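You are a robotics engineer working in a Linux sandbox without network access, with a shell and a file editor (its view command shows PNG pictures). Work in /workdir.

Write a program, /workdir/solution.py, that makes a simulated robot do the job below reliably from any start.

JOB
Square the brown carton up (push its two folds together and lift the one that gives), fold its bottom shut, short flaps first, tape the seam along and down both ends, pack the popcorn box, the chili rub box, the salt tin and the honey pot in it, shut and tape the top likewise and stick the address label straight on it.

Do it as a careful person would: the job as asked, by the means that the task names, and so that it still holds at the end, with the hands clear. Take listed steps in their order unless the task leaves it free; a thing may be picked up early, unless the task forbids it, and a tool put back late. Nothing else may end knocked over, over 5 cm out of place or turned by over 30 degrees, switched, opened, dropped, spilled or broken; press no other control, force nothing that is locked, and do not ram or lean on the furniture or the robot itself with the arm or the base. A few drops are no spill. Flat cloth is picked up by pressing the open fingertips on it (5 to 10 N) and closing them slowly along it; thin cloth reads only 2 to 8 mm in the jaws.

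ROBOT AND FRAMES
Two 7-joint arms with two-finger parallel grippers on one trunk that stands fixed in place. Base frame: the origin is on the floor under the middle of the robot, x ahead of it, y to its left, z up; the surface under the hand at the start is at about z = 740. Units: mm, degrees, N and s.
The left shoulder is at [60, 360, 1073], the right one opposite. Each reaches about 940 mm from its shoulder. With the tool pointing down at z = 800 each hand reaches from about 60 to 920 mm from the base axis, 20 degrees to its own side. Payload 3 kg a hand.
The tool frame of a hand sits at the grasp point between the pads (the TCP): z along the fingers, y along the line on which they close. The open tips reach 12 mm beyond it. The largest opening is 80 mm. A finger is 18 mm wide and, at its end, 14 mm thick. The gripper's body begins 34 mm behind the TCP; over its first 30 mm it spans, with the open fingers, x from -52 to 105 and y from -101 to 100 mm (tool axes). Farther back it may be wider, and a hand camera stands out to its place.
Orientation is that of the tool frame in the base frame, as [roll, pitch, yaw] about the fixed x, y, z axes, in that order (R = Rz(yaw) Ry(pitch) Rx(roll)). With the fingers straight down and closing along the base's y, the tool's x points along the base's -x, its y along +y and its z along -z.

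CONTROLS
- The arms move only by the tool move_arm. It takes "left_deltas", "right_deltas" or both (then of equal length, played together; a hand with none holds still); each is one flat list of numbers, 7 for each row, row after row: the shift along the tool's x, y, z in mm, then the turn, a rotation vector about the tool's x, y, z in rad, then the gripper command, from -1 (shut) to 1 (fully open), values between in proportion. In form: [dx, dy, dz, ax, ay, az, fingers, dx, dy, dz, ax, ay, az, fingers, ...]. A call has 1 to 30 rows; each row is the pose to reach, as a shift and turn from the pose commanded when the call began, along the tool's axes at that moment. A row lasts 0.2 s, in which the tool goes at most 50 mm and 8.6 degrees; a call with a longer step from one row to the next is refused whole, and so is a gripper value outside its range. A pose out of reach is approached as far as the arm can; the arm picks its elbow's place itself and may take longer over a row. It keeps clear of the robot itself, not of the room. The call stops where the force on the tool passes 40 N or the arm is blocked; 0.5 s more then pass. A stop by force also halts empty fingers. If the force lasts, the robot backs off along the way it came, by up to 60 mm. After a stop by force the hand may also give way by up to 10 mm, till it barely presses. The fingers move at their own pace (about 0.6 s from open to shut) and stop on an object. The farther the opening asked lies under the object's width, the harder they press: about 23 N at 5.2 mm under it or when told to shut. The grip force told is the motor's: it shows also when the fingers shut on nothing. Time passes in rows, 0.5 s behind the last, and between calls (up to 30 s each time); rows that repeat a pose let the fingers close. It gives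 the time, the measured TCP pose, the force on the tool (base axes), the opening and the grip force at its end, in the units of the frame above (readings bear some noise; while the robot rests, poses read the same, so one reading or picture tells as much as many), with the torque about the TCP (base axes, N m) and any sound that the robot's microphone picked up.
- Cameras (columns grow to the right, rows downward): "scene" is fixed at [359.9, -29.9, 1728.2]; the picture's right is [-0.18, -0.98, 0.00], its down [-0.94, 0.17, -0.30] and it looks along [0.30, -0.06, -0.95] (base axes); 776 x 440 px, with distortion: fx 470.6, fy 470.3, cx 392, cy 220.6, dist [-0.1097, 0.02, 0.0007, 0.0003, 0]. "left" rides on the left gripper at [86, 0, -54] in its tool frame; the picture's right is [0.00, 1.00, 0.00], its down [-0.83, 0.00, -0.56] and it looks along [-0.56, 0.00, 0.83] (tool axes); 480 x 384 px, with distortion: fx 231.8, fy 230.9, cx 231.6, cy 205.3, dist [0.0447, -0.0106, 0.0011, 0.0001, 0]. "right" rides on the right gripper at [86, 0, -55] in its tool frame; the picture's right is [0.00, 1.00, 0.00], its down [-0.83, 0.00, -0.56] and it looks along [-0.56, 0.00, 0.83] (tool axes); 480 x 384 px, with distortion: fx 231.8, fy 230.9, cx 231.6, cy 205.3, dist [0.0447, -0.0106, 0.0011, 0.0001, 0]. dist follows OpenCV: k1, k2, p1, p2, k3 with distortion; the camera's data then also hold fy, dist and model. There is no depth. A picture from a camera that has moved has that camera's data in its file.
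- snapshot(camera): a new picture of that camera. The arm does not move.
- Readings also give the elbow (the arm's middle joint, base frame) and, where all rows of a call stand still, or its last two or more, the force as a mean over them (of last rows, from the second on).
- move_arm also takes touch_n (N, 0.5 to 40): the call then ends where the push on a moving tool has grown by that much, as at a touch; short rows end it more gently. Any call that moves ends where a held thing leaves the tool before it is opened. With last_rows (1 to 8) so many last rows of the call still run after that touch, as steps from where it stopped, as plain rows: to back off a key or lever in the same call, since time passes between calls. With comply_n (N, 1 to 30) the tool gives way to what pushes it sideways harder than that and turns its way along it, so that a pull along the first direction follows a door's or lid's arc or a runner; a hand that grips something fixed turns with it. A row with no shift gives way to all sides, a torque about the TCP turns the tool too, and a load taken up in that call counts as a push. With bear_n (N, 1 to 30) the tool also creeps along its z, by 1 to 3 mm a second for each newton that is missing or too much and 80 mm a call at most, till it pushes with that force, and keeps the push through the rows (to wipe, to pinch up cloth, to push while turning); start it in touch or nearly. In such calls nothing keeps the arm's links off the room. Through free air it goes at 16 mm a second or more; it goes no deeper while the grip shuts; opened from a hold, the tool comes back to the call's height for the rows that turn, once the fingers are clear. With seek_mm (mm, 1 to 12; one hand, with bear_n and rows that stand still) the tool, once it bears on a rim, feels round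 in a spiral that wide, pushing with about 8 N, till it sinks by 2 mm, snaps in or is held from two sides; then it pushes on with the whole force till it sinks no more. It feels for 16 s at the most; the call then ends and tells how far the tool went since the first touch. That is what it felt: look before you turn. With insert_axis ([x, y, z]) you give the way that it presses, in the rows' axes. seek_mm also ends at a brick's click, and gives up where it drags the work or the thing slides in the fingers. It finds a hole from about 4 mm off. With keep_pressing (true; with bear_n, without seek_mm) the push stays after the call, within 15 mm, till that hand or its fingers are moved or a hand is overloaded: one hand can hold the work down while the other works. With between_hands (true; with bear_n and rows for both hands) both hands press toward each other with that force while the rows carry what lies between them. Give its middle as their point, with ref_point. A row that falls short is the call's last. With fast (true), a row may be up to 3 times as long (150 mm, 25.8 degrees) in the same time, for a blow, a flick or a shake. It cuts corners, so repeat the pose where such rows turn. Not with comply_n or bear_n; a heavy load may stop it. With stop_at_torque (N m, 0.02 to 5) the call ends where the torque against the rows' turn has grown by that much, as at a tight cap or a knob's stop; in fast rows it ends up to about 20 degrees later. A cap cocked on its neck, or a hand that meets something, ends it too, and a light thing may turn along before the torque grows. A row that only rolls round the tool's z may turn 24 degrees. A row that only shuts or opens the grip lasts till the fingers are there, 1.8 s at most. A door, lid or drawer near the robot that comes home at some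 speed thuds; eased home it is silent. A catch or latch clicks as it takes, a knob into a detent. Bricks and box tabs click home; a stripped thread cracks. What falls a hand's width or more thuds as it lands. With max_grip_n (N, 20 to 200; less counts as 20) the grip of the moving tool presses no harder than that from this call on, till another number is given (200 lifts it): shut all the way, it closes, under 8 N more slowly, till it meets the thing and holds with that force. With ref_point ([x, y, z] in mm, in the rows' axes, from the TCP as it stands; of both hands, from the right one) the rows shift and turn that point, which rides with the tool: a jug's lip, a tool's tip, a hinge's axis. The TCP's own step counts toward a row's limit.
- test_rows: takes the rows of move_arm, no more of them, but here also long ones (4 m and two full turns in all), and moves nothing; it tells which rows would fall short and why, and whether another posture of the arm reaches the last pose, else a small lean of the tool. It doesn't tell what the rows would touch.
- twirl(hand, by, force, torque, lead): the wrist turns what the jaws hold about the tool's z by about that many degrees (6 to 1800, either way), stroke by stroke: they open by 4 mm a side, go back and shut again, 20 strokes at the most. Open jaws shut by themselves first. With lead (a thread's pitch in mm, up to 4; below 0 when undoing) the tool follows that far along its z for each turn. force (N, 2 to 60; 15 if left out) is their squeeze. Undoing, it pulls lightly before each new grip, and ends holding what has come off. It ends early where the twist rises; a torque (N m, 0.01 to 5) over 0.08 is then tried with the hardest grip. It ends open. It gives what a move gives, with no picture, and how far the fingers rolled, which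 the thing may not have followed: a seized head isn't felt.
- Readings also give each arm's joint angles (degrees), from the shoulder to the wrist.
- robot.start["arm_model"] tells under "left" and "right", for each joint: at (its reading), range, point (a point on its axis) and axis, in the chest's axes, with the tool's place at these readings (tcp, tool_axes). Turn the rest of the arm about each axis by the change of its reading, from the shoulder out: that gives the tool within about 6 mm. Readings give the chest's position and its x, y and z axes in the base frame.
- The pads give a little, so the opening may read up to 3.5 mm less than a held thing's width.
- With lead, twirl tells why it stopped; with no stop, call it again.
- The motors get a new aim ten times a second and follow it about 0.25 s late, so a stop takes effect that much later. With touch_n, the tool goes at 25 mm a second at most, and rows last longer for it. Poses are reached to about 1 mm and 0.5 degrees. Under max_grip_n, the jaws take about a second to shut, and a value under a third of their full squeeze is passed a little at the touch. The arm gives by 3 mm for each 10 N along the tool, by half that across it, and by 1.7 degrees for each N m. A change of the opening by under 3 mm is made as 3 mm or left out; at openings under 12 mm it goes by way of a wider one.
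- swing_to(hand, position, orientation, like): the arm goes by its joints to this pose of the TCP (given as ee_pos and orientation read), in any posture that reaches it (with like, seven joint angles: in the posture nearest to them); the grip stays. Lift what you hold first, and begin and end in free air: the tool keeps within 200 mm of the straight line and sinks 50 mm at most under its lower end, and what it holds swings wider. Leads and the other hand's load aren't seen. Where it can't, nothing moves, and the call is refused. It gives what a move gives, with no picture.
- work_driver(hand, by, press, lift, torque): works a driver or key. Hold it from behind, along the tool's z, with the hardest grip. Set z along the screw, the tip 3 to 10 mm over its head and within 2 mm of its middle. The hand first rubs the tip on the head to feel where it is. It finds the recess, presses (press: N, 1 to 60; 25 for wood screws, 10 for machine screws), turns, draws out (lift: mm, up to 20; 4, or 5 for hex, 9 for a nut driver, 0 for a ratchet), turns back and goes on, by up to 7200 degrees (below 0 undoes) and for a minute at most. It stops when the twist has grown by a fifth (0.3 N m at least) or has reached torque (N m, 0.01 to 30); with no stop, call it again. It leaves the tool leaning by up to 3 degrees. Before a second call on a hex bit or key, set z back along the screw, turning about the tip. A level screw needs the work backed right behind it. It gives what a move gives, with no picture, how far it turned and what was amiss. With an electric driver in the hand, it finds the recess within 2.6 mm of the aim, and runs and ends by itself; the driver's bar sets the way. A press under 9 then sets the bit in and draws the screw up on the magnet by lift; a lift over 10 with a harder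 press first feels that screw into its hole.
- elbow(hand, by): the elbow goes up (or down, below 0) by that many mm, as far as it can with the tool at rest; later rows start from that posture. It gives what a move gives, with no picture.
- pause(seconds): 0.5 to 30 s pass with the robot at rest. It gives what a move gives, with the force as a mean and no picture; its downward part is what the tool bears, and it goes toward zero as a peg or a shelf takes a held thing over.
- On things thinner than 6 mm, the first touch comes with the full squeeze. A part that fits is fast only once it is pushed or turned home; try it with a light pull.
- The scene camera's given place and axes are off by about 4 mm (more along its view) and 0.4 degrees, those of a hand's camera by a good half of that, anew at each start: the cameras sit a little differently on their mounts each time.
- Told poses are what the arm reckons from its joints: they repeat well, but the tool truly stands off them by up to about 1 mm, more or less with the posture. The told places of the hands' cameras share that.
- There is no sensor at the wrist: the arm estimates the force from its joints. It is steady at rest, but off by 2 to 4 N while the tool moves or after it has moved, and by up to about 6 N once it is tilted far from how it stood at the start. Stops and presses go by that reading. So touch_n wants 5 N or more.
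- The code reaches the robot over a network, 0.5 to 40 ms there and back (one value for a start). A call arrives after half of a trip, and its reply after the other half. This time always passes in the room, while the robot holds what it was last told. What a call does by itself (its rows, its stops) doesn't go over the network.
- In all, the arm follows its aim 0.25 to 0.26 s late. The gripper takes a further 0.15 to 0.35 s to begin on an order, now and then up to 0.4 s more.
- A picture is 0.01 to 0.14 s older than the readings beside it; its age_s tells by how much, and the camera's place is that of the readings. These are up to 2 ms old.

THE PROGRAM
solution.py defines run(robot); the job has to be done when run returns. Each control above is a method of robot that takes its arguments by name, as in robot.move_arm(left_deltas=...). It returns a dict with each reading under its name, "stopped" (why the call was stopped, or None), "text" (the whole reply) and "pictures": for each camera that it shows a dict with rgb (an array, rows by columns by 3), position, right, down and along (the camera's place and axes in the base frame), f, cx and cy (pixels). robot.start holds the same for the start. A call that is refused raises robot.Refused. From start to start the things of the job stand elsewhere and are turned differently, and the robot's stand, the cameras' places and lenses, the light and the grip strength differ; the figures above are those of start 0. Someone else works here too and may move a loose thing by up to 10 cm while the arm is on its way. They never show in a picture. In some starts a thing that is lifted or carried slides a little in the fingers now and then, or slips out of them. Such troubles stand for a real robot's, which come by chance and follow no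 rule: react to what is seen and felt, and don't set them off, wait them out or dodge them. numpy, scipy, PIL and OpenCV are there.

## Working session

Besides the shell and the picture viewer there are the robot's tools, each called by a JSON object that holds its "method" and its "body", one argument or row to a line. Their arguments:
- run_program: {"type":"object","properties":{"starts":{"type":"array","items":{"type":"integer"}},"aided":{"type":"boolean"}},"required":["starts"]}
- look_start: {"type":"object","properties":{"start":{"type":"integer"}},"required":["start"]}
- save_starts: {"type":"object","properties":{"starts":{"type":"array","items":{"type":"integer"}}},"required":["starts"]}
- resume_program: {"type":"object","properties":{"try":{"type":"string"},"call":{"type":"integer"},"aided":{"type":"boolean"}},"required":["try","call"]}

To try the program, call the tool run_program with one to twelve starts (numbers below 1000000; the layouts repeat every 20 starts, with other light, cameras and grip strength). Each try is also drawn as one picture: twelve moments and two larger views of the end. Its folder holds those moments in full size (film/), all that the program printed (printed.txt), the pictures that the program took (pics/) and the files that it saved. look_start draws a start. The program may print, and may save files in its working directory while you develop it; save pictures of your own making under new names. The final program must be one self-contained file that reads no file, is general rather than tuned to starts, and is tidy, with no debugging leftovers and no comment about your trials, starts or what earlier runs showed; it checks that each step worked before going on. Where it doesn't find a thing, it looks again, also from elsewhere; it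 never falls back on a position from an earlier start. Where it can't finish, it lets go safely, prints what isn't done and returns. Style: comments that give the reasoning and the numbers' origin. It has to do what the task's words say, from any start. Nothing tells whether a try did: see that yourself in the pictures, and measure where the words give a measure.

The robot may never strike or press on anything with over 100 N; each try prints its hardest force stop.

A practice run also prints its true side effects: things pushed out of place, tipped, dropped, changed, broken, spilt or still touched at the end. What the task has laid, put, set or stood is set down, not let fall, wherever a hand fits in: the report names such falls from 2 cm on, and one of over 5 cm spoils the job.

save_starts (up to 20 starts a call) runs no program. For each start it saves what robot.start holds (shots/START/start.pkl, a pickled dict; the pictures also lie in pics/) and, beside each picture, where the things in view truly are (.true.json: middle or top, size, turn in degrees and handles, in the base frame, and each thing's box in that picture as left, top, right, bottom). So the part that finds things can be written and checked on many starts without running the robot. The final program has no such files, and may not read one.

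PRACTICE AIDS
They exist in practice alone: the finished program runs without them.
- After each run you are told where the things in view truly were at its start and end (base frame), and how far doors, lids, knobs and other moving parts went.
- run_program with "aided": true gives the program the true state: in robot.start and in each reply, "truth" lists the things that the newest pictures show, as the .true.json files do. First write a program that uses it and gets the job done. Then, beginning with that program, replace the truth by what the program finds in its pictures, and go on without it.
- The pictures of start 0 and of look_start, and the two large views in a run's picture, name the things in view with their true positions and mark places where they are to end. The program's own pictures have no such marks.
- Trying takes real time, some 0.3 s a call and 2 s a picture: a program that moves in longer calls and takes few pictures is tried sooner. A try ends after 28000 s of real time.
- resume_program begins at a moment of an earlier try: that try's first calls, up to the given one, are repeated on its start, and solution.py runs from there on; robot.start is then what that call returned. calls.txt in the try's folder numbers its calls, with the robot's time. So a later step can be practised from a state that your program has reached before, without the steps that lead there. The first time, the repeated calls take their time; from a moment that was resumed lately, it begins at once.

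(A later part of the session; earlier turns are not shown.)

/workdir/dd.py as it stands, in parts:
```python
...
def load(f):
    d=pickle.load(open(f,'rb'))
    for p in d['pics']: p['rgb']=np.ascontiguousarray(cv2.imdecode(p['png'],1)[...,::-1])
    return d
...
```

```bash
cd /workdir && cat dev.py devtail.py x_shoot.py lg.sh; cat t_see.py; cat dd.py; cat vt.py
```

```text
"""dev harness: truth eyes, logging, data capture"""
import numpy as np, pickle, cv2, traceback, time, os, sys
import kin
C='brown carton'
def hd(a): return np.array([np.cos(np.radians(a)),np.sin(np.radians(a)),0.])
def wrap(a,p=360): return (a+p/2)%p-p/2
def ring(T):
    for k in('left wall','right wall'):
        if f'{C} {k}' in T: return T[f'{C} {k}']['now']
    return 180-T[f'{C} back wall']['now']
def t_sleeve(T):
    th=ring(T)
    if C in T: yaw=T[C]['yaw']; A=np.array(T[C]['centre'])-110*hd(yaw)
    else:
        w=T[f'{C} back wall']; yaw=np.degrees(np.arctan2(-w['axis'][1],-w['axis'][0]))-90; A=np.array(w['centre'])-(110+150*np.cos(np.radians(th)))*hd(yaw)
    return A[:2],yaw,th
def t_box(T,h0):
    f=T[C]; yaw=f['yaw']; th=ring(T); c=np.array(f['centre'],float)
    w=[T[k] for k in(f'{C} left wall',f'{C} right wall',f'{C} back wall') if k in T][0]
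    s=np.sign(np.cross(hd(yaw),np.array(w['centre'])-c)[2]); cen=c+75*hd(yaw+s*th)+1.75*hd(yaw+s*90)
    up=f['centre'][2]>830; h=h0+wrap(yaw-h0,180); same=abs(wrap(yaw-h))<90; e='bottom' if up else 'top'
    g=lambda k: T.get(f'{C} {k} {e} flap',{}).get('now',np.nan)
    sh=(g('right'),g('left')) if same else (g('left'),g('right'))
    lo=(g('back'),g('front')) if (s>0)==same else (g('front'),g('back'))
    return cen[:2],h,s*(th-90),sh,lo,up
def t_gun(T):
    g=T['red tape gun']; y=g['yaw']; return (np.array(g['centre'])-39*hd(y)-18*hd(y+90))[:2],y
def t_thing(T,name):
    g=T[name]; return np.array(g['centre'][:2],float),wrap(g['yaw']+90,180)
def fmt(x):
    if isinstance(x,(tuple,list,np.ndarray)): return '('+','.join(fmt(v) for v in x)+')'
    if isinstance(x,(bool,np.bool_,str)) or x is None: return str(x)
    return f'{x:.1f}'.rstrip('0').rstrip('.')
def flat(t): return np.concatenate([np.ravel(x).astype(float) for x in t])
LOG=[]; TRUTH=os.path.exists('/workdir/use_truth')
def log(*a):
    with open('log.txt','a') as f: print(*a,file=f)
def patch(G):
    Sight,Arms,Job=G['Sight'],G['Arms'],G['Job']; S={'n':0,'T':{},'calls':0}
    truth_mode=G.get('USE_TRUTH',False)
    def picture(self,camera):
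        r=self.robot.snapshot(camera=camera); S['calls']+=1; p=dict(r['pictures'][camera]); p['truth']={t['name']:t for t in r.get('truth') or []}; p['camera']=camera
        p['q']={h:S['job'].arms.joints(h) for h in('left','right')}; p['tool']={h:S['job'].arms.pose(h) for h in('left','right')}
        return p
    def save(kind,pics,**kw):
        P=[]
        for p in pics:
            p=dict(p); p['png']=cv2.imencode('.png',p.pop('rgb')[...,::-1])[1]; P.append({k:v for k,v in p.items() if k in('png','truth','camera','q','tool','position','right','down','along','f','fy','cx','cy','dist')})
        pickle.dump(dict(kind=kind,pics=P,**kw),open(f"d{S['n']:03d}_{kind}.pkl",'wb')); S['n']+=1
    globals()['SAVE']=save
    def merged(self,pics,need):
        T={}
        for p in pics: T.update(p['truth'])
        if need not in T and S['aided']:
            T={**{t['name']:t for t in self.robot.snapshot(camera='scene').get('truth') or []},**T}; S['calls']+=1
        return T
    def wrapf(kind,tf,make,need):
        real=getattr(Sight,kind,None)
        def f(self,views,*args):
            pics=[v.pic for v in views]
            T=merged(self,pics,need(args)) if truth_mode else {k:v for p in pics for k,v in p['truth'].items()}
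            try: t=make(*tf(T,args))
            except (KeyError,IndexError): t=None
            if t is not None and kind=='box':
                e=args[0]; fill=lambda a,b: tuple(y if np.isnan(x) else x for x,y in zip(a,b)); t=t._replace(short_flaps=fill(t.short_flaps,e.short_flaps),long_flaps=fill(t.long_flaps,e.long_flaps))
            save(kind,pics,args=[tuple(a[:2] if kind=='good' else a) if isinstance(a,tuple) else a for a in args],true=None if t is None else tuple(t),T=T)
            if truth_mode: out=t
            else: t0=time.time(); self.paint=np.nan; out=real(self,views,*args)
            log(f"[{S['calls']}] d{S['n']-1} {kind}",args[0] if kind=='good' else '',fmt(out[:3]+(out.good.height,round(self.merit*100)) if out and kind=='good' else out),'' if truth_mode else f'ERR {fmt(flat(out[:2] if kind=="good" else out)[:8]-flat(t)[:8]) if out and t else fmt(t)} s{self.support:.2f}'+('' if np.isnan(self.paint) else f' p{self.paint:.2f}'))
            if kind in('box','sleeve'): log('      q',fmt(S['job'].arms.joints('left').round()),fmt(S['job'].arms.joints('right').round()),'aimerr',[fmt(S['job'].arms.aim[h][0]-S['job'].arms.pose(h)[0]) for h in('left','right')])
            return out
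        setattr(Sight,kind,f)
    Sight.picture=picture
    vinit=G['View'].__init__
    def vinit2(self,p): vinit(self,p); self.pic=p
    G['View'].__init__=vinit2
    view=Sight.view
    def view2(self,h):
        had=h in self.mount_error; v=view(self,h)
        if not had and h in self.mount_error: log('   mount',h,fmt(self.mount_error[h])); save('cal',[v.pic])
        return v
    Sight.view=view2
    let_go=Job.let_go
    def let_go2(self):
        log('LET GO',repr(sys.exc_info()[1])[:400])
        if G.get('ABORT'): raise SystemError('abort')
        let_go(self)
    Job.let_go=let_go2
    wrapf('sleeve',lambda T,a:t_sleeve(T),G['Sleeve'],lambda a:C)
    wrapf('box',lambda T,a:t_box(T,a[0].heading),G['Box'],lambda a:C)
    wrapf('gun',lambda T,a:t_gun(T),G['Thing'],lambda a:'red tape gun')
    wrapf('good',lambda T,a:t_thing(T,a[0]),G['Thing'],lambda a:a[0])
    wrapf('label',lambda T,a:t_thing(T,'address label'),G['Thing'],lambda a:'address label')
    st=Sight.still_there
    def st2(self,views,e):
        name=sys._getframe(1).f_locals['name']; p=views[0].pic; r=st(self,views,e); save('good',[p],args=[name,tuple(e[:2])],true=t_thing(p['truth'],name) if name in p['truth'] else None,T=p['truth'],last=True)
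        if not r: log(f"   d{S['n']-1} still",r)
        return r
    sag=Sight.gun_sag
    def sag2(self): r=sag(self); log('   sag',r); return r
    Sight.gun_sag=sag2
    Sight.still_there=st2
    play=Arms.play
    def play2(self,paths,options):
        Q={h:self.joints(h) for h in('left','right')}; w=(999,0,0,0); n=len(next(iter(paths.values())))
        for k in list(range(0,n,2))+[n-1]:
            for h,P in paths.items(): Q[h],_=kin.ik(h,*P[k],Q[h],it=4)
            w=min(w,kin.clear(Q['left'],Q['right'])+(k,))
        fr=[f for f in traceback.extract_stack() if f.filename==G['run'].__code__.co_filename and f.name not in('go','<genexpr>','feel','shift','grip')][-1]; at=f'{fr.name}:{fr.lineno}'
        if w[0]<12: log(f'   CLEAR {w[0]:.0f} L{w[1]} R{w[2]} row {w[3]}/{n} {at}')
        S['calls']+=1
        try: return play(self,paths,options)
        finally:
            t=self.now['text']; extra=[l for l in t.split('\n') if any(w in l.lower() for w in('sound','heard','thud','click','slip','reach','left the')) and 'rip' not in l]
            if self.now['stopped'] or extra: log(f"   [{S['calls']}] {at} STOP",self.now['stopped'],extra)
            m=min(kin.margin(h,self.joints(h)) for h in paths)
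            if m<2: log(f'   LIMIT {at}',[fmt(self.joints(h).round()) for h in paths])
    Arms.play=play2
    for nm in('wait','swing'):
        def mk(f):
            def g(self,*a,**k): S['calls']+=1; return f(self,*a,**k)
            return g
        setattr(Arms,nm,mk(getattr(Arms,nm)))
    feel=Arms.feel
    def feel2(self,station,depths,push,enough):
        vals=[]
        def p(): vals.append(push()); return vals[-1]
        d=feel(self,station,depths,p,enough); log('   feel',sys._getframe(1).f_code.co_name,d,fmt(np.array(vals[1:])-vals[0])); return d
    Arms.feel=feel2
    def mark(self,tag):
        a=self.arms; log(f"   [{S['calls']}] {tag} L",fmt(a.force('left')),'R',fmt(a.force('right')),'w',a.width('left'),a.width('right'))
        if tag in G.get('SHOOT',()):
            pics=[self.sight.picture(h) for h in('left','right')]; T={k:v for p in pics for k,v in p['truth'].items()}; save('mark',pics,tag=tag,T=T)
            for h,names in(('right',('red tape gun',)),('left',('address label','popcorn box','chili rub box','salt tin','honey pot'))):
                p,R=a.pose(h)
                for n in names:
                    if n in T and np.linalg.norm(T[n]['centre']-p)<70: log('      in hand',n,fmt(R.T@(T[n]['centre']-p)),T[n].get('yaw'),T[n].get('tilt'))
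    Job.mark=mark
    init=Job.__init__
    def init2(self,robot):
        S['job']=self; S['aided']='truth' in robot.start; S['calls']=G.get('CALL0',0)
        if 'left_ee_pos' not in robot.start: robot.start=robot.pause(seconds=0.5); S['calls']+=1
        init(self,robot)
    Job.__init__=init2
    run0=G['run']
    def run(robot):
        t0=time.time()
        try: (G.get('experiment') or run0)(robot)
        except Exception as e:
            log('EXC',repr(e),[f'{f.name}:{f.lineno}' for f in traceback.extract_tb(e.__traceback__)][2:]); print('EXC',repr(e)[:200],[f'{f.name}:{f.lineno}' for f in traceback.extract_tb(e.__traceback__)][2:4])
        log('real',round(time.time()-t0),'cpu',round(time.process_time()))
    run.__code__=run.__code__.replace(co_filename=run0.__code__.co_filename) if False else run.__code__
    G['run_dev']=run


# ======================================================================== development only
import sys, pickle, traceback
sys.path.insert(0, '/workdir')
import dev
dev.patch(globals())
_run = run_dev


def run(robot):
    _run(robot)
SHOOT=('packed','pinched','label over')
#!/bin/bash
grep -hv '^  File\|^    [a-zA-Z^~]\|^       \|^     *[~^]\|^Traceback' /workdir/runs/$1*/log.txt | cut -c1-${2:-200}
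from vt import *
import sys,glob,re
from dev import fmt
class FA:
    def pose(s,h): return s.p['tool'][h]
    def width(s,h): return 80
class FR:
    def __init__(s,a): s.a=a
    def snapshot(s,camera): return {'pictures':{camera:s.a.p}}
def sight(run):
    a=FA(); S=Sight(FR(a),a); cal=sorted(glob.glob(run+'/d*_cal.pkl'))
    P=[dd.load(f)['pics'][0] for f in cal] if cal else start(int(run.split('start')[1])).values()
    for p in P: a.p=p; S.view(p['camera'])
    return S
def views(S,pics):
    V=[]
    for p in pics: S.arms.p=p; V.append(S.view(p['camera']))
    return V
def flat(t): return np.concatenate([np.ravel(x).astype(float) for x in t])
def one(S,d,jit=None):
    V=views(S,d['pics']); k=d['kind']; a=d['args']; j=np.zeros(3) if jit is None else jit
    if k=='sleeve': e=Sleeve(*a[0]); out=S.sleeve(V,e._replace(fold=e.fold+j[:2],yaw=e.yaw+j[2]))
    elif k=='box': e=Box(*a[0]); out=S.box(V,e._replace(centre=e.centre+j[:2],heading=e.heading+j[2]))
    elif k=='gun': e=Thing(*a[0]); out=S.gun(V,Thing(e.xy+j[:2],e.yaw+j[2]))
    elif k=='good' and d.get('last'): e=Thing(*a[1]); g=GOODS[a[0]]; out=S.thing(V,good_shape(g),g.colour,e,60,0,0.3)
    elif k=='good': e=Thing(*(a[1] or (np.array([755.,85]),0))); out=S.good(V,a[0],Thing(e.xy+j[:2],e.yaw+j[2]))
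    elif k=='label': e=Thing(*(a[0] if a else (np.array([530.,50]),0))); out=S.label(V,Thing(e.xy+j[:2],e.yaw+j[2]),a[1] if a else 815)
    return out,V
if __name__=='__main__':
    rng=np.random.default_rng(0); J=float(sys.argv[1]); kinds=sys.argv[2].split(',')
    for r in sys.argv[3:]:
      for run in sorted(glob.glob(f'runs/{r}*')):
        S=sight(run); print(run,{h:e.round(1).tolist() for h,e in S.mount_error.items()})
        for f in sorted(glob.glob(run+'/d*.pkl')):
            d=dd.load(f)
            if d['kind'] not in kinds and not(kinds==['all'] and d['kind'] not in('mark','cal','hand')): continue
            a=rng.uniform(0,360); t=time.time(); out,V=one(S,d,np.array([J*cs(a),J*sn(a),rng.uniform(-.15,.15)*J])); t=time.time()-t
            err=np.array([np.nan]) if out is None else flat(out)-flat(d['true']) if d['true'] is not None else flat(out)
            print(' ',f[-15:-4].split('/')[-1],fmt(err[:8]),f'sup {S.support:.2f}',f'paint {S.paint:.2f}' if d['kind'] in('gun','good','label') else '',f'{t:.1f}s','' if d['true'] is not None else 'NOTRUTH')
import pickle,glob,cv2,numpy as np
def load(f):
    d=pickle.load(open(f,'rb'))
    for p in d['pics']: p['rgb']=np.ascontiguousarray(cv2.imdecode(p['png'],1)[...,::-1])
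    return d
def get(run,n): return load(glob.glob(f'/workdir/runs/{run}_*/d{n:03d}_*.pkl')[0])
def sheet(ims,cols,out='/workdir/v/m1.png',sc=1):
    ims=[cv2.resize(i,None,fx=sc,fy=sc,interpolation=cv2.INTER_AREA if sc<1 else cv2.INTER_CUBIC) for i in ims]; h=max(i.shape[0] for i in ims); w=max(i.shape[1] for i in ims)
    W=np.zeros((h*((len(ims)+cols-1)//cols),w*cols,3),np.uint8)
    for k,i in enumerate(ims): W[k//cols*h:k//cols*h+i.shape[0],k%cols*w:k%cols*w+i.shape[1]]=i
    cv2.imwrite(out,W[...,::-1])
if __name__=='__main__':
    import sys
    sheet([p['rgb'] for n in sys.argv[3:] for p in get(sys.argv[1],int(n))['pics']],int(sys.argv[2]))
import numpy as np, cv2, pickle, time, dd
exec(open('/workdir/src/a_base.py').read()); exec(open('/workdir/src/b_see.py').read())
def draw(view,shape,col=(0,255,255),sc=2,im=None):
    if im is None: im=cv2.resize(view.rgb.astype(np.uint8),None,fx=sc,fy=sc,interpolation=cv2.INTER_CUBIC)
    seen,sw,runs=view.outline(shape); px=view.pixels(shape.points[seen]+sw)
    for p in px: cv2.circle(im,(int((p[0]+.5)*sc),int((p[1]+.5)*sc)),1,col,-1)
    return im
def start(s):
    st=pickle.load(open(f'/workdir/shots/{s}/start.pkl','rb')); out={}
    for h in HANDS:
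        p=dict(st['pictures'][h]); p['tool']={h:(np.array(st[h+'_ee_pos']),Rotation.from_euler('xyz',st[h+'_orientation'],degrees=True).as_matrix())}; p['camera']=h; out[h]=p
    return out
```

```bash
cd /workdir && sed -n '/splay\|popcorn/,$p' runs/065_start41/log.txt | grep -v '^      q' | cut -c1-260 | head -90; cat runs/065_start41/printed.txt | head -30
```

```text
[181] d19 good popcorn box ((707.5,23.2),-4.2,752,38,91) ERR (1.5,0.2,-0.2) s0.85 p0.69
[183] d20 good popcorn box ((707,23.8),-3.9,752,38,96) ERR (1,0.8,0.1) s0.85 p0.84
   [189] popcorn box L (0.7,1.6,-1.8) R (0.8,2,1) w 71.8 80.0
   [192] stow_good:1006 STOP stopped in row 11 (left hand): the force on the tool changed by as much as was asked; the commanded pose now lies on the row's line, as far along as the tool got []
   [192] touched L (2,0.8,1.5) R (0.8,2.5,1.1) w 71.8 80.0
   [194] packed L (0.6,0.4,0) R (1,2.5,0.9) w 80.0 80.0
[199] d23 good chili rub box ((713.6,129.2),-4.6,752,32,80) ERR (-0.4,0.2,-0.6) s0.80 p0.94
[201] d24 good chili rub box ((714.4,128.7),-3.8,752,32,94) ERR (0.4,-0.3,0.2) s0.84 p0.81
   [207] chili rub box L (1.6,0.4,-1.3) R (2.2,1.3,0.6) w 71.8 80.0
   [209] stow_good:1005 STOP stopped in row 20 (left hand): the force on the tool changed by as much as was asked; the commanded pose now lies on the row's line, as far along as the tool got []
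   [212] stow_good:1006 STOP stopped in row 10 (left hand): the force on the tool changed by as much as was asked; the commanded pose now lies on the row's line, as far along as the tool got []
   [212] touched L (1.6,-0.1,1) R (1.4,0.9,0.2) w 71.8 80.0
   [214] packed L (2.1,0,-0.2) R (1.9,0.6,0.3) w 80.0 80.0
[219] d27 good salt tin ((802.6,19.1),0,752,40,100) ERR (0.6,0.1,4) s0.55 p1.00
[221] d28 good salt tin ((803.2,19.3),0,752,40,94) ERR (1.2,0.3,4) s0.63 p0.89
   [227] salt tin L (2.2,0.8,0.3) R (-0.1,1.9,0.1) w 52.0 80.0
   [230] stow_good:1006 STOP stopped in row 12 (left hand): the force on the tool changed by as much as was asked; the commanded pose now lies on the row's line, as far along as the tool got []
   [230] touched L (1.3,0.5,0.7) R (0.5,0.6,0.3) w 52.0 80.0
   [232] packed L (2.4,-0.5,0.5) R (0.4,0.1,0.1) w 69.0 80.0
[237] d31 good honey pot ((808.8,118.4),0,752,46,100) ERR (-0.2,-0.6,4) s0.76 p1.00
[239] d32 good honey pot ((809.9,118.9),0,752,46,100) ERR (0.9,-0.1,4) s0.53 p0.89
   [245] stow_good:1001 STOP stopped in row 4 (left hand): the held thing left the tool; the commanded pose is now the measured one ['heard: thud', 'stopped in row 4 (left hand): the held thing left the tool; the commanded pose is now the measured one']
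LET GO Trouble('stopped in row 4 (left hand): the held thing left the tool; the commanded pose is now the measured one')
[256] d34 box  ((600.7,-240.9),55.5,2.4,(-0.4,0.1),(-72.2,-67.9),False) ERR (-0.1,-1.7,0.5,-0.2,-0.4,0.1,0.7,4.1) s0.83
[259] d35 good honey pot ((724.6,-119.9),0,752,46,100) ERR (2.6,5.1,-8) s0.76 p0.89
   [260] take_good:981 STOP stopped in row 6 (left hand): the force on the tool passed its limit at 43 N (the readings are from after the stop); the commanded pose is now the measured one []
LET GO Trouble('stopped in row 6 (left hand): the force on the tool passed its limit at 43 N (the readings are from after the stop); the commanded pose is now the measured one')
[271] d36 box  ((603.7,-233.8),53.1,2.5,(10.7,-0),(-72,-67.6),False) ERR (0.4,-2.4,0.1,-0.1,0.1,0.1,0.2,3.9) s0.88
[274] d37 good honey pot ((722,-125.3),0,740,46,97) ERR (-0,-0.3,-8) s0.83 p0.89
   LIMIT take_good:981 ['(14,73,45,49,-38,61,-210)']
[276] d38 good honey pot ((722.1,-125.7),0,740,46,90) ERR (0.1,-0.7,-8) s0.52 p0.83
   LIMIT take_good:984 ['(15,77,43,48,-39,57,-210)']
   LIMIT take_good:985 ['(14,84,50,44,-49,58,-209)']
   LIMIT take_good:988 ['(15,84,50,44,-49,58,-209)']
   LIMIT take_good:990 ['(13,66,54,45,-42,74,-208)']
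   [282] honey pot L (0.8,0.3,0.1) R (1.4,1.4,0.3) w 47.4 80.0
   [284] stow_good:1005 STOP stopped in row 5 (left hand): the force on the tool changed by as much as was asked; the commanded pose now lies on the row's line, as far along as the tool got []
   [286] stow_good:1005 STOP stopped in row 5 (left hand): the force on the tool changed by as much as was asked; the commanded pose now lies on the row's line, as far along as the tool got []
   [286] touched L (1.5,0.6,-0.4) R (2.1,1.4,0.7) w 47.4 80.0
LET GO Trouble('the honey pot stands out of the carton')
   LIMIT return_good:1018 ['(15,80,47,46,-44,58,-209)']
   [289] return_good:1019 STOP stopped in row 12 (left hand): the force on the tool changed by as much as was asked; the commanded pose now lies on the row's line, as far along as the tool got []
   LIMIT return_good:1019 ['(14,85,53,42,-51,59,-209)']
   LIMIT let_go:1174 ['(14,85,53,42,-51,59,-209)', '(-36,6,16,114,-2,60,-109)']
   LIMIT let_go:1178 ['(12,82,53,46,-51,60,-208)']
   [293] let_go:1181 STOP None ['left hand out of reach, approached as far as the arm can: row 9 (row 9: joint 7 at its end (1 is at the shoulder); short by 8.0 mm and 0.0 degrees)']
   LIMIT let_go:1181 ['(18,74,78,27,-66,88,-210)']
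[300] d40 box  ((585.8,-267.6),58.3,2.7,(11,0.2),(-71.2,-71.5),False) ERR (0,-1.8,0.3,0.1,-0.8,0.3,0.9,-0.1) s0.88
[303] d41 good honey pot ((725.7,-118.8),0,752,46,100) ERR (3.7,7.2,-8) s0.66 p0.56
[305] d42 good honey pot ((724.4,-124.8),0,740,46,91) ERR (2.4,1.2,-8) s0.49 p0.89
   [307] take_good:985 STOP stopped in row 6 (left hand): the force on the tool changed by as much as was asked; the commanded pose now lies on the row's line, as far along as the tool got []
LET GO Trouble('the fingers have met something at the honey pot')
   [311] let_go:1181 STOP None ['left hand out of reach, approached as far as the arm can: row 9 (row 9: the arm is stretched; short by 29.0 mm and 0.0 degrees)']
real 848 cpu 30
Trouble as I pack the honey pot: stopped in row 4 (left hand): the held thing left the tool; the commanded pose is now the measured one
Trouble as I pack the honey pot: stopped in row 6 (left hand): the force on the tool passed its limit at 43 N (the readings are from after the stop); the commanded pose is now the measured one
Trouble as I pack the honey pot: the honey pot stands out of the carton
Trouble as I pack the honey pot: the fingers have met something at the honey pot
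Not done: pack the honey pot; look at the packed carton; fold the short flaps of the top; fold the long flaps of the top; tape the seam of the top; put the tape gun back; stick the label on
```

```bash
cd /workdir && grep -v '^      q' runs/065_start47/log.txt | cut -c1-220 | head -120; cat x5.py
```

```text
   mount right (-1.3,-0.7,2)
[2] d1 gun  ((615.2,-578.1),-7.1) ERR (-1.1,-0.3,-1.1) s1.00 p1.00
[4] d2 gun  ((615.7,-578),-7.1) ERR (-0.7,-0.2,-1.1) s0.96 p1.00
[15] d3 gun  ((584.4,-713.5),-0.7) ERR (-1.6,-0.5,-0.7) s0.99 p1.00
   mount left (-2.1,-0.9,1.9)
[20] d5 sleeve  ((689.1,-81.9),-99.9,1.5) ERR (0,-0.2,0.1,-0.5) s0.84
   feel drag_sleeve -4 (3.5,6.6,9.2)
[30] d6 sleeve  ((554.3,-197),-59.5,2) ERR (-1.7,2.7,0.5,-0) s0.78
   feel pop_sleeve 12 (6.5,11.1,15.3,21.8,27.4)
[43] d7 sleeve  ((552.8,-197.5),-59.2,14) ERR (0.4,-0.8,-0.2,-0.7) s0.77
   [46] overbend_sleeve:741 STOP stopped in row 2 (left hand): the force on the tool passed its limit at 40 N (the readings are from after the stop); the commanded pose is now the measured one []
LET GO Trouble('stopped in row 2 (left hand): the force on the tool passed its limit at 40 N (the readings are from after the stop); the commanded pose is now the measured one')
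[57] d8 sleeve  ((551,-193.6),-59.3,10.7) ERR (-3,2.1,0.7,0) s0.80
[70] d9 sleeve  ((553,-197.4),-59.3,88.5) ERR (0.7,0.4,-0.3,0.1) s0.78
[82] d10 box  ((589.5,-213.3),59.3,-16.8,(-0,-0.1),(-1.5,-0.8),True) ERR (0.6,-0.9,-0.7,-0.1,-0,0.1,-1.6,-0.8) s0.67
[90] d11 box  ((589.7,-213.1),59.3,-0.7,(89.8,93.6),(-0.4,-0.5),True) ERR (0.2,0,0.3,-0.2,0.4,1.4,-0.5,-0.5) s0.72
[99] d12 box  ((603.5,-216.3),9.7,-0.9,(92.3,96.6),(-2,-0.1),True) ERR (0.3,-0.6,-0.3,0,3,4.5,-2.1,-0.2) s0.81
[107] d13 box  ((603.8,-216.6),9.6,-1,(90,90),(51,52.3),True) ERR (-0.8,-0.7,-0.4,0.3,0.6,-2,-1.1,-0.4) s0.86
[109] d14 gun  ((584.5,-713.4),-0.7) ERR (-1.5,-0.4,-0.7) s0.99 p1.00
   feel tape_seam -15 (17.2,19.8,22.8)
[117] d15 gun  ((585.3,-713.4),-0.7) ERR (-0.7,-0.4,-0.7) s0.94 p1.00
   sag 2.0
   [124] free L (-1.1,-0.6,22.5) R (-0.9,-2.3,-5.8) w 78.5 22.1
   feel tape_seam -120 (5.5)
LET GO Trouble("the tape has not stuck to the carton's end")
[144] d16 box  ((603.8,-216.2),9.6,-1.2,(90,90),(51.9,53.2),True) ERR (-0.6,-1.3,-0.4,0.3,0.7,-2,-1.4,-0.1) s0.86
[146] d17 gun  ((586.3,-714.2),-0.6) ERR (-0.7,-0.2,-0.6) s0.99 p1.00
   feel tape_seam -17 (14,16.4,19.5,22.3)
[155] d18 gun  ((587.1,-714),-0.5) ERR (0.1,-0,-0.5) s0.95 p1.00
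   sag 1.25
   [162] free L (-2,-0.6,25.4) R (0.3,-0.9,-5.3) w 78.5 22.1
   feel tape_seam -116 (4.8,4.7,5.9)
LET GO Trouble("the tape has not stuck to the carton's end")
[184] d19 box  ((603.7,-215.6),9.6,-1.4,(90,90),(52,53.2),True) ERR (-0.5,-0.7,-0.4,0.3,0.7,-1.9,-1.3,-0.1) s0.88
[186] d20 gun  ((584.2,-712.1),-0.8) ERR (-0.8,-0.1,-0.8) s0.99 p1.00
   feel tape_seam -15 (15.8,18.4,21.5)
[194] d21 gun  ((584.2,-712.1),-0.8) ERR (-0.8,-0.1,-0.8) s0.94 p1.00
   sag 0.75
   [201] free L (-1.9,-1.5,22.3) R (-2.9,-2.3,-4.5) w 78.5 21.8
   feel tape_seam -120 (6.7)
LET GO Trouble("the tape has not stuck to the carton's end")
[221] d22 box  ((603.4,-214.4),9.5,-1.5,(90,90),(52.1,53.2),True) ERR (-0.5,-0.5,-0.5,0.4,0.7,-1.8,-1.2,-0.1) s0.86
[223] d23 gun  ((586.7,-712.7),-0.6) ERR (-1.3,0.3,-0.6) s0.99 p1.00
   feel tape_seam -15 (15.6,18.4,21.4)
[231] d24 gun  ((587.2,-712.6),-0.5) ERR (-0.8,0.4,-0.5) s0.95 p1.00
   [235] take_gun:663 STOP stopped in row 3 (right hand): the held thing left the tool; the commanded pose is now the measured one ['stopped in row 3 (right hand): the held thing left the tool; the commanded pose is now 
LET GO Trouble('stopped in row 3 (right hand): the held thing left the tool; the commanded pose is now the measured one')
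real 742 cpu 18
def experiment(robot):
    j=Job(robot); arms=j.arms
    if arms.now['time']<100:
        arms.opening={'left':50,'right':80}
        sleeve=Sleeve(np.array([552.8,-197.5]),-59.2,14); u, fold = level(sleeve.yaw), point(sleeve.fold, TABLE)
        def stop(ring, inward, up=0):
            inward += min(0, 70 * cs(ring) / sn(ring) - 26.5)
            return {"left": placed(INNER_EDGE, fold + u * (inward - 1) + Z * (6.2 + up), leaning(-u, 15))}
        def cradle(ring, outward, up=0):
            axes = frame(-u * sn(12) - Z * cs(12), np.cross(u, Z))
            drop = 80 * sn(12)
            along = 221 + 150 * cs(ring) + outward + np.clip(-drop * cs(ring) / sn(ring), 0, 10)
            return {"right": placed((0, -40, 12), fold + u * along + Z * (7 + 150 * sn(ring) - drop + up), axes)}
        def show(t):
            T={t['name']:t for t in robot.snapshot(camera='scene')['truth']}
            try: r=dev.ring(T)
            except KeyError: r=None
            print(t,dev.fmt(arms.force('left')),dev.fmt(arms.force('right')),r,dev.fmt(arms.pose('left')[0]),dev.fmt(arms.pose('right')[0]))
        show('start')
        try:
            for k in (.5,.8,1): arms.go({**stop(12,-12+14*k),**cradle(12,15-17*k,k)}); show(k)
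            for ring in np.linspace(12,92,22)[1:7]: arms.go({**stop(ring, 2), **cradle(ring, -2, 1)}); show(round(ring))
        except Trouble as e: print(e); show('stop')
        dev.SAVE('mark',[j.sight.picture(h) for h in HANDS])
        return
    arms.opening={'left':80,'right':0}
    box=Box(np.array([603.8,-216.6]),9.6,-1,(90,90),(51,52),True); sag=2
    top, run, left = point(box.centre, box.rim + 2), -level(box.heading), level(box.heading + 90)
    def gun(along, up, tilt, aside=0):
        where, axes = placed(ROLLER, top + run * along - left * aside + Z * up, frame(left, Z * cs(tilt) + run * sn(tilt)))
        return {"right": (where, axes @ turned(Y, -sag))}
    def show(t): print(t,dev.fmt([-arms.force('right')@run,arms.force('left')@run]),arms.width('right'),arms.sounds); arms.sounds.clear()
    for along in (-135,-130,-126,-123,-120,-117,-114,-111):
        arms.go(gun(along,-55,-10),step=3); show(along)
    for up in (-45,-30): arms.go(gun(-111,up,-10),step=4); show(up)
    arms.go(gun(-135,-30,-10),step=4); show('off')
    arms.shift(left=100*Z)
    with suppress(Trouble): arms.go({'left':(np.array([700.,-60,1060]),leaning(Y,0))},{'left':(np.array([770.,-40,860]),frame(-Y*sn(50)-Z*cs(50),Z))})
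    dev.SAVE('mark',[j.sight.picture('left')])
```

```bash
cd /workdir && for r in runs/066* runs/067*; do echo $r; cat $r/printed.txt; done; for s in 43 46 48 50 53; do echo == $s; grep -A14 'sag ' runs/065_start$s/log.txt | grep -v '^      q' | cut -c1-150 | grep 'sag\|free\|feel\|top\|mid\|round\|down\|\] [0-9][0-9] \|LET\|STOP'; done
```

```text
runs/066_start47
start (-0.3,0.2,2) (-1.2,-0.1,1.1) 11.9 (540.3,-176.7,755.2) (730,-494.4,781.9)
0.5 (0,-0.9,-0.1) (-1.2,-0.8,0.2) 11.6 (543.4,-181.8,755.4) (725.3,-488,781.5)
0.8 (1,-0.4,0.2) (-0.5,0.3,-0.9) 11.6 (545.3,-185.1,755.4) (722.6,-482.9,782)
1 (-0.2,-0.4,0.2) (0.1,-0.6,-0.6) 11.8 (547.2,-187.8,756.2) (721.6,-480.6,782.6)
16 (-0.3,0.7,0.5) (1.8,-1.8,-0.6) 15.3 (547,-187.3,755.7) (719.7,-478.6,792.1)
20 (-0.3,0.8,0.2) (1.9,-0.9,-1.4) 19.1 (547,-187.4,755.9) (718.2,-476.4,801.8)
23 (-0.8,1.8,-0.1) (3.4,-0.8,0) 22.8 (547.1,-187.2,755.3) (716.5,-473.6,810.8)
27 (-1.1,2.1,0.1) (2.1,-2.2,-0.4) 26.7 (547,-187.1,755.3) (715,-469.8,820.1)
31 (-0.9,2,-0.4) (3.3,-1.9,0.1) 30.5 (546.8,-186.8,755) (711.8,-465.9,828.9)
35 (-1.1,2.3,-0.6) (4.2,-3,-0.5) 34.3 (546.6,-186.7,754.9) (708.8,-461.5,837.4)
runs/067_start47
-135 (-0.2,1.2) 22.1 []
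-130 (1.5,1.1) 22.1 []
-126 (1.9,1) 22.1 []
-123 (4.3,1.1) 22.1 []
-120 (5.6,1) 22.1 []
-117 (5.9,1.6) 22.5 []
-114 (6.1,1.2) 22.7 []
-111 (5.5,1.1) 22.9 []
-45 (2.9,1.1) 23.1 ['rip']
-30 (2.3,0.9) 23.1 ['rip']
off (-0.7,1.2) 22.1 []
== 43
   sag 0.5
   [110] free L (-0.9,-0.8,24.7) R (-2.4,-3.7,-11.4) w 78.8 21.9
   feel tape_seam -118 (4.7,6.6)
   feel tape_seam 9 (0.6,1.9,2.5,8.7)
   [119] top L (0.6,0.3,23.4) R (-2.2,-1.5,-2) w 78.9 21.9
   [120] mid L (0.9,0.1,22.9) R (-1.4,-0.4,-3.2) w 79.0 21.9
   feel tape_seam -11 (14.6,17.6)
   [126] round L (-4.7,-1.2,21) R (-2.7,-2.6,-8) w 80.0 21.9
   [127] down L (-0.3,1.6,18.6) R (-7,-2.1,-9) w 80.0 22.3
   [128] 50 L (-0.6,1.6,19) R (-4.7,-1.3,-9.9) w 80.0 22.3
   [129] tape_seam:949 STOP None ['heard: snap']
   [129] 42 L (-0.2,1.2,18.6) R (-4.9,-0.5,-11.1) w 80.0 22.3
   sag -0.5
   [305] free L (-3.1,0.7,21.8) R (-3.8,-2.7,-10.5) w 79.0 21.9
   feel tape_seam -116 (5.2,5.4,6.2)
   feel tape_seam 9 (1.2,1.6,3.4,9.4)
   [315] top L (-2.3,0.9,21.5) R (-1.4,-2.2,-1.2) w 79.2 21.9
   [316] mid L (-2,1,21.6) R (-0.5,-2.7,-2.7) w 79.2 21.9
   feel tape_seam -9 (20.2)
   [321] round L (-3.7,4.2,20.3) R (-1.9,-2.4,-7.6) w 80.0 21.9
   [322] down L (-2,2.2,19.4) R (-8.3,-2.1,-8.8) w 80.0 22.3
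   [323] 50 L (-2.1,2.3,19) R (-6.2,-0.5,-7.6) w 80.0 22.3
   [325] tape_seam:956 STOP None ['heard: snap']
== 46
   sag -0.75
   [134] free L (-2,-1.5,19.2) R (-3.9,1,-1.6) w 79.1 22.0
   feel tape_seam -118 (3.5,5.6)
   feel tape_seam 9 (0.9,1,0.9,8.9)
   [143] top L (-2.1,-2.2,19.4) R (0,2.9,5.2) w 79.1 22.0
   [144] mid L (-1.8,-2.2,19.3) R (-0.8,2,5.8) w 79.1 22.0
   feel tape_seam -13 (11.6,14.5,17.9)
   [151] round L (-3.6,-1,19.7) R (-1.8,2.2,-2.9) w 79.8 22.0
   [152] down L (0.3,0.1,19.1) R (-9.3,0.4,-1.5) w 79.8 22.0
   [153] 50 L (0.7,-0.3,18.7) R (-4.3,1.7,-2.1) w 79.8 22.0
   [154] tape_seam:949 STOP None ['heard: snap']
   [154] 42 L (0,0.2,19.4) R (-4.4,2.4,-3.5) w 79.8 22.0
   sag -0.5
   [330] free L (-2.5,-0.9,21.5) R (-2.4,2.6,-2.8) w 79.1 22.0
   feel tape_seam -118 (4,8.2)
   feel tape_seam 9 (-0.9,-0.3,4,11.5)
   [339] top L (-1.4,0.2,22) R (-1.3,2,9.7) w 79.1 22.0
   [340] mid L (-1.3,0.2,21.7) R (-1.5,2.8,12.7) w 79.1 22.0
   feel tape_seam -11 (13.8,17.3)
   [346] round L (-6.2,4.5,20.1) R (-2.4,2.1,-0.2) w 79.8 22.0
   [347] down L (-0.1,2.6,20.4) R (-9.5,-0.6,-0.6) w 79.8 22.0
   [348] 50 L (-0.3,2.5,20.6) R (-5.2,2.8,-1.4) w 79.8 22.0
   [350] tape_seam:956 STOP None ['heard: snap']
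== 48
   sag 0.0
   [123] free L (-0.2,-1.6,24) R (-1.1,-3.1,-4.9) w 79.2 22.0
   feel tape_seam None (2,2.1,2.6,2.9,3.1)
LET GO Trouble("the tape gun's roller does not meet the carton")
   feel tape_seam -15 (14.6,17.3,20.6)
   sag -1.0
   [176] free L (-1.1,-0.7,24.1) R (-1.8,-3,-4.7) w 79.2 22.0
   feel tape_seam -120 (5.7)
   feel tape_seam 9 (-0.4,0.1,5.3,13.2)
   [184] top L (-0.5,-0.9,24.1) R (-1.7,-2.8,8.3) w 79.2 22.0
   [185] mid L (-0.5,-0.8,23.9) R (1.3,-2.1,8.9) w 79.2 22.0
   feel tape_seam -9 (16.4)
   [190] round L (-3.7,-0.1,16.5) R (-2.4,-3.4,-3.5) w 80.0 22.0
   [191] down L (1.3,-2.5,15.1) R (-7.9,-4.5,-3.7) w 80.0 22.3
   [192] 50 L (1.3,-2.4,15.5) R (-4.6,-3.5,-5.4) w 80.0 22.3
   [193] 42 L (1.3,-2.1,15.5) R (-7.4,-3.5,-2.1) w 80.0 22.3
   [194] 36 L (3.8,-0.9,14.9) R (-13.5,-6,2.3) w 79.8 22.3
   [195] 30 L (5.2,-0.5,14.6) R (-17.3,-6.3,10.3) w 79.5 22.6
   [196] 30 L (6.2,-0.8,14.3) R (-21.2,-7,14.7) w 79.2 23.2
LET GO Trouble('the tape is not cut')
   sag -1.0
   [231] free L (-1.1,0.6,25.4) R (-1.4,-2.7,-3.6) w 79.8 22.0
   feel tape_seam -118 (5.2,6.5)
   feel tape_seam 9 (0.1,-0.3,1.8,9.1)
   [240] top L (-0.8,0.1,26) R (-1.7,-2.9,5.2) w 79.8 22.0
   [241] mid L (-0.1,-0.3,25.2) R (0,-1.4,6.7) w 79.8 22.0
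   feel tape_seam -11 (14.3,17.5)
   [247] round L (-4.7,0.9,21.9) R (-1.1,-3.9,-3.9) w 80.0 22.0
   [248] down L (-0.2,0.3,21) R (-7.9,-3.7,-2.3) w 80.0 22.3
   [249] 50 L (-0.3,0,21.3) R (-5.1,-5.3,-5.7) w 80.0 22.3
   [250] 42 L (0,0.2,21.2) R (-6.4,-3.1,-4.4) w 80.0 22.3
   [251] 36 L (1.3,1.2,20.8) R (-13.5,-7.2,2.8) w 80.0 22.3
   [252] 30 L (2.7,0.5,20.3) R (-17.9,-5.1,8.7) w 80.0 22.6
   [253] 30 L (3.8,0.3,19.8) R (-20.7,-5.5,13.9) w 80.0 23.2
LET GO Trouble('the tape is not cut')
   sag -0.75
   [287] free L (0,-1.4,23.3) R (-2,-3.9,-5.1) w 79.8 22.0
   feel tape_seam -118 (5,6.6)
   feel tape_seam 7 (-0.4,0.8,-0.1,2,7.9)
   [297] top L (0.8,-0.9,22.9) R (-0.5,-3.8,3.6) w 79.8 22.0
   [298] mid L (0.6,-0.3,23.3) R (0.5,-2.7,5) w 79.8 22.0
   feel tape_seam -11 (15.3,18.5)
   [304] round L (-3.3,0,19.7) R (-1.2,-1.9,-4) w 79.8 22.0
   [305] down L (-0.7,1.3,19.7) R (-8.3,-4.2,-2.6) w 79.8 22.0
   [306] 50 L (-1,1.4,20) R (-4.8,-4.6,-3) w 79.8 22.0
   [307] tape_seam:949 STOP None ['heard: snap']
   [307] 42 L (-0.9,1.3,19.7) R (-5.2,-3.8,-3.6) w 79.8 22.0
   sag 4.5
   [507] free L (-3,3,27.5) R (-0.6,-5.2,-5.4) w 79.5 22.0
   feel tape_seam -116 (4.8,5.3,7.3)
   feel tape_seam 12 (1,1.2,8)
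   [516] top L (-2.1,2.7,27) R (-0.6,-4.3,2.9) w 79.5 22.0
   [517] mid L (-2,3,27.3) R (0.2,-3.2,4.8) w 79.5 22.0
   feel tape_seam -9 (18.5)
   [522] round L (-6.5,3.8,20.7) R (-0.6,-2.6,-4.2) w 80.0 22.0
   [523] down L (-2.4,1.6,18.2) R (-7.3,-4.7,-2.3) w 80.0 22.0
   [524] 50 L (-2.6,2.1,18.5) R (-5.2,-4.4,-5.5) w 80.0 22.0
   [526] tape_seam:956 STOP None ['heard: snap']
== 50
   sag -0.75
   [111] free L (-1.6,0,22.5) R (0.2,2.2,-3.7) w 79.2 21.8
   feel tape_seam -118 (4.9,6.2)
   feel tape_seam 9 (-0.3,-0.6,2.1,8.9)
   [120] top L (-1,-0.1,21.9) R (0.7,1.2,5.9) w 79.2 21.8
   [121] mid L (-0.9,-0.1,21.6) R (1.6,2.1,8.8) w 79.2 21.8
   feel tape_seam -11 (13.4,16)
   [127] round L (-2.1,-0.5,16.9) R (-0.8,1.5,-2.2) w 79.9 21.8
   [128] down L (-1.2,-1.4,16.5) R (-5.2,0.9,-1.8) w 79.9 22.4
   [129] 50 L (-1.1,-1.8,16.3) R (-2.1,1,-3.5) w 79.9 22.8
   [130] tape_seam:949 STOP None ['heard: snap']
   [130] 42 L (-0.6,-0.9,16.9) R (-6.1,0.6,-0.1) w 79.9 22.8
   sag -0.5
   [326] free L (-3.7,-0.2,26.2) R (-0.5,0.9,-3.3) w 79.2 21.8
   feel tape_seam -118 (5.3,5.9)
   feel tape_seam 9 (1.8,0.8,4,11.1)
   [335] top L (-3.8,0.1,26.8) R (-0.8,2.4,7.1) w 79.2 21.8
   [336] mid L (-3.7,0,26.4) R (0.8,2.2,7.2) w 79.2 21.8
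   feel tape_seam -9 (16.3)
   [341] round L (-4.6,3.1,17.3) R (-0.3,2.6,-2.5) w 79.9 21.8
   [342] down L (-3.3,2.5,17) R (-5.7,-0.3,-1.9) w 79.9 22.4
   [343] 50 L (-3,1.6,16.8) R (-2.7,1,-3.7) w 79.9 22.4
   [345] tape_seam:956 STOP None ['heard: snap']
== 53
   sag -0.25
   [111] free L (1,-1.7,21.2) R (-1.8,0.1,-5) w 79.2 21.8
   feel tape_seam -120 (6.7)
   feel tape_seam 9 (0.8,0.8,3.2,8.7)
   [119] top L (0.7,-1.5,21.8) R (-1,1.2,4) w 79.2 21.8
   [120] mid L (0.7,-1.3,21.5) R (0.4,1.3,3.7) w 79.2 21.8
   feel tape_seam -13 (13,14.7,17.4)
   [127] round L (-0.8,-0.1,19.4) R (-1.2,0.9,-4.1) w 79.9 21.8
   [128] down L (1.4,0.6,18.9) R (-7.9,1.1,-3.6) w 79.9 22.1
   [129] 50 L (1.6,-0.2,18.6) R (-5.1,0,-5.6) w 79.9 22.1
   [130] tape_seam:949 STOP None ['heard: snap']
   [130] 42 L (1.6,0.2,18.8) R (-6.5,-0.4,-6) w 79.9 22.1
   sag -0.25
   [308] free L (-1.4,0,23.1) R (-1.1,0.1,-3.9) w 79.2 21.8
   feel tape_seam -120 (5.9)
   feel tape_seam 9 (2.2,1.5,6.2,11.9)
   [316] top L (-1.6,1.2,23.6) R (-0.5,0.2,5.2) w 79.6 21.8
   [317] mid L (-0.8,0.4,23.1) R (0.4,1.6,6.1) w 79.6 21.8
   feel tape_seam -11 (13.7,17.3)
   [323] round L (-4.7,3.9,18.1) R (-1,0.6,-4.2) w 79.9 21.8
   [324] down L (-1.4,2.6,17.7) R (-7.7,-1.5,-3.6) w 79.9 22.1
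   [325] 50 L (-1.1,2.2,17.3) R (-6.7,-0.1,-5.2) w 79.9 22.1
   [327] tape_seam:956 STOP None ['heard: snap']
```

```bash
cd /workdir && ls runs/065_start43 | tr '\n' ' '; echo; sed -n 316,330p runs/065_start43/calls.txt | cut -c1-400; python - <<'E'
import dd,glob
d=dd.load(sorted(glob.glob('runs/065_start43/d*_label.pkl'))[-1])
for k,v in d['T'].items(): print(k,{a:b for a,b in v.items() if a not in('name','box')})
E
```

```text
calls.txt d000_cal.pkl d001_gun.pkl d002_gun.pkl d003_gun.pkl d004_cal.pkl d005_sleeve.pkl d006_sleeve.pkl d007_sleeve.pkl d008_sleeve.pkl d009_box.pkl d010_box.pkl d011_box.pkl d012_box.pkl d013_gun.pkl d014_gun.pkl d015_box.pkl d016_box.pkl d017_box.pkl d018_box.pkl d019_good.pkl d020_good.pkl d021_good.pkl d022_mark.pkl d023_good.pkl d024_good.pkl d025_good.pkl d026_mark.pkl d027_good.pkl d028_good.pkl d029_good.pkl d030_mark.pkl d031_good.pkl d032_good.pkl d033_good.pkl d034_mark.pkl d035_box.pkl d036_box.pkl d037_box.pkl d038_box.pkl d039_box.pkl d040_gun.pkl d041_gun.pkl d042_box.pkl d043_gun.pkl d044_label.pkl d045_mark.pkl d046_mark.pkl d047_box.pkl d048_label.pkl d049_box.pkl d050_label.pkl film film.png log.txt pics printed.txt solution.py 
316 631.5 s move_arm
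317 633.2 s move_arm
318 637.4 s move_arm
319 638.3 s move_arm
320 640.4 s move_arm
321 646.8 s move_arm
322 650.6 s move_arm
323 653.1 s move_arm
324 657.0 s move_arm
325 658.4 s move_arm
326 660.1 s move_arm
327 663.6 s move_arm
328 667.2 s move_arm
329 668.5 s move_arm
330 670.9 s move_arm
brown carton {'centre': [585.0, -140.0, 795.0], 'size': [220.0, 106.0, 4.0], 'yaw': 11.0, 'tilt': 90, 'foot_top_z': [742.0, 848.0]}
brown carton inside {'top': [599.0, -215.0, 748.0], 'size': [208.0, 138.0], 'yaw': 11.0}
salt tin {'centre': [610.0, -256.0, 801.0], 'size': [53.0, 53.0, 40.0], 'yaw': -168.0, 'tilt': 0, 'foot_top_z': [781.0, 821.0]}
honey pot {'centre': [597.0, -205.0, 800.0], 'size': [49.0, 49.0, 46.0], 'yaw': -167.0, 'tilt': 3, 'foot_top_z': [776.0, 824.0]}
address label {'centre': [591.0, -181.0, 850.0], 'size': [76.0, 114.0, 0.0], 'yaw': -80.0, 'tilt': 0, 'foot_top_z': [849.0, 850.0]}
brown carton front top flap {'centre': [592.0, -177.0, 848.0], 'handles': [[598.0, -206.0, 848.0]], 'moves': 'turns', 'axis': [0.98, 0.19, 0.0], 'pivot': [585.0, -140.0, 848.0], 'now': 90.3, 'shut_open': [90.0, 0.0]}
brown carton back top flap {'centre': [609.0, -253.0, 848.0], 'handles': [[603.0, -223.0, 848.0]], 'moves': 'turns', 'axis': [-0.98, -0.19, 0.0], 'pivot': [616.0, -290.0, 848.0], 'now': 90.2, 'shut_open': [90.0, 0.0]}
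brown carton right top flap {'centre': [673.0, -201.0, 844.0], 'handles': [[644.0, -208.0, 843.0]], 'moves': 'turns', 'axis': [0.21, -0.98, 0.0], 'pivot': [710.0, -193.0, 844.0], 'now': 90.9, 'shut_open': [90.0, 0.0]}
brown carton left top flap {'centre': [528.0, -228.0, 843.0], 'handles': [[557.0, -222.0, 843.0]], 'moves': 'turns', 'axis': [-0.21, 0.98, 0.0], 'pivot': [491.0, -236.0, 844.0], 'now': 91.0, 'shut_open': [90.0, 0.0]}
brown carton back wall {'centre': [616.0, -290.0, 795.0], 'moves': 'turns', 'axis': [0.0, 0.0, -1.0], 'pivot': [724.0, -267.0, 795.0], 'now': 91.0, 'shut_open': [90.0, 0.0]}
brown carton right wall {'centre': [710.0, -194.0, 795.0], 'moves': 'turns', 'axis': [0.0, 0.0, -1.0], 'pivot': [693.0, -120.0, 795.0], 'now': 89.0, 'shut_open': [90.0, 0.0]}
brown carton left wall {'centre': [491.0, -236.0, 795.0], 'moves': 'turns', 'axis': [0.0, 0.0, -1.0], 'pivot': [508.0, -309.0, 795.0], 'now': 89.0, 'shut_open': [90.0, 0.0]}
label feeder {'centre': [545.0, 50.0, 777.0], 'size': [120.0, 118.0, 75.0], 'yaw': -74.0, 'tilt': 0, 'foot_top_z': [740.0, 815.0]}
brown carton front bottom flap {'centre': [592.0, -177.0, 742.0], 'handles': [[563.0, -213.0, 742.0]], 'moves': 'turns', 'axis': [-0.98, -0.19, 0.0], 'pivot': [585.0, -140.0, 742.0], 'now': 90.0, 'shut_open': [90.0, 0.0]}
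brown carton back bottom flap {'centre': [609.0, -253.0, 742.0], 'handles': [[638.0, -217.0, 742.0]], 'moves': 'turns', 'axis': [0.98, 0.19, 0.0], 'pivot': [616.0, -290.0, 742.0], 'now': 90.0, 'shut_open': [90.0, 0.0]}
brown carton left bottom flap {'centre': [528.0, -228.0, 745.0], 'handles': [[562.0, -246.0, 745.0]], 'moves': 'turns', 'axis': [0.21, -0.98, 0.0], 'pivot': [491.0, -236.0, 746.0], 'now': 89.7, 'shut_open': [90.0, 0.0]}
```

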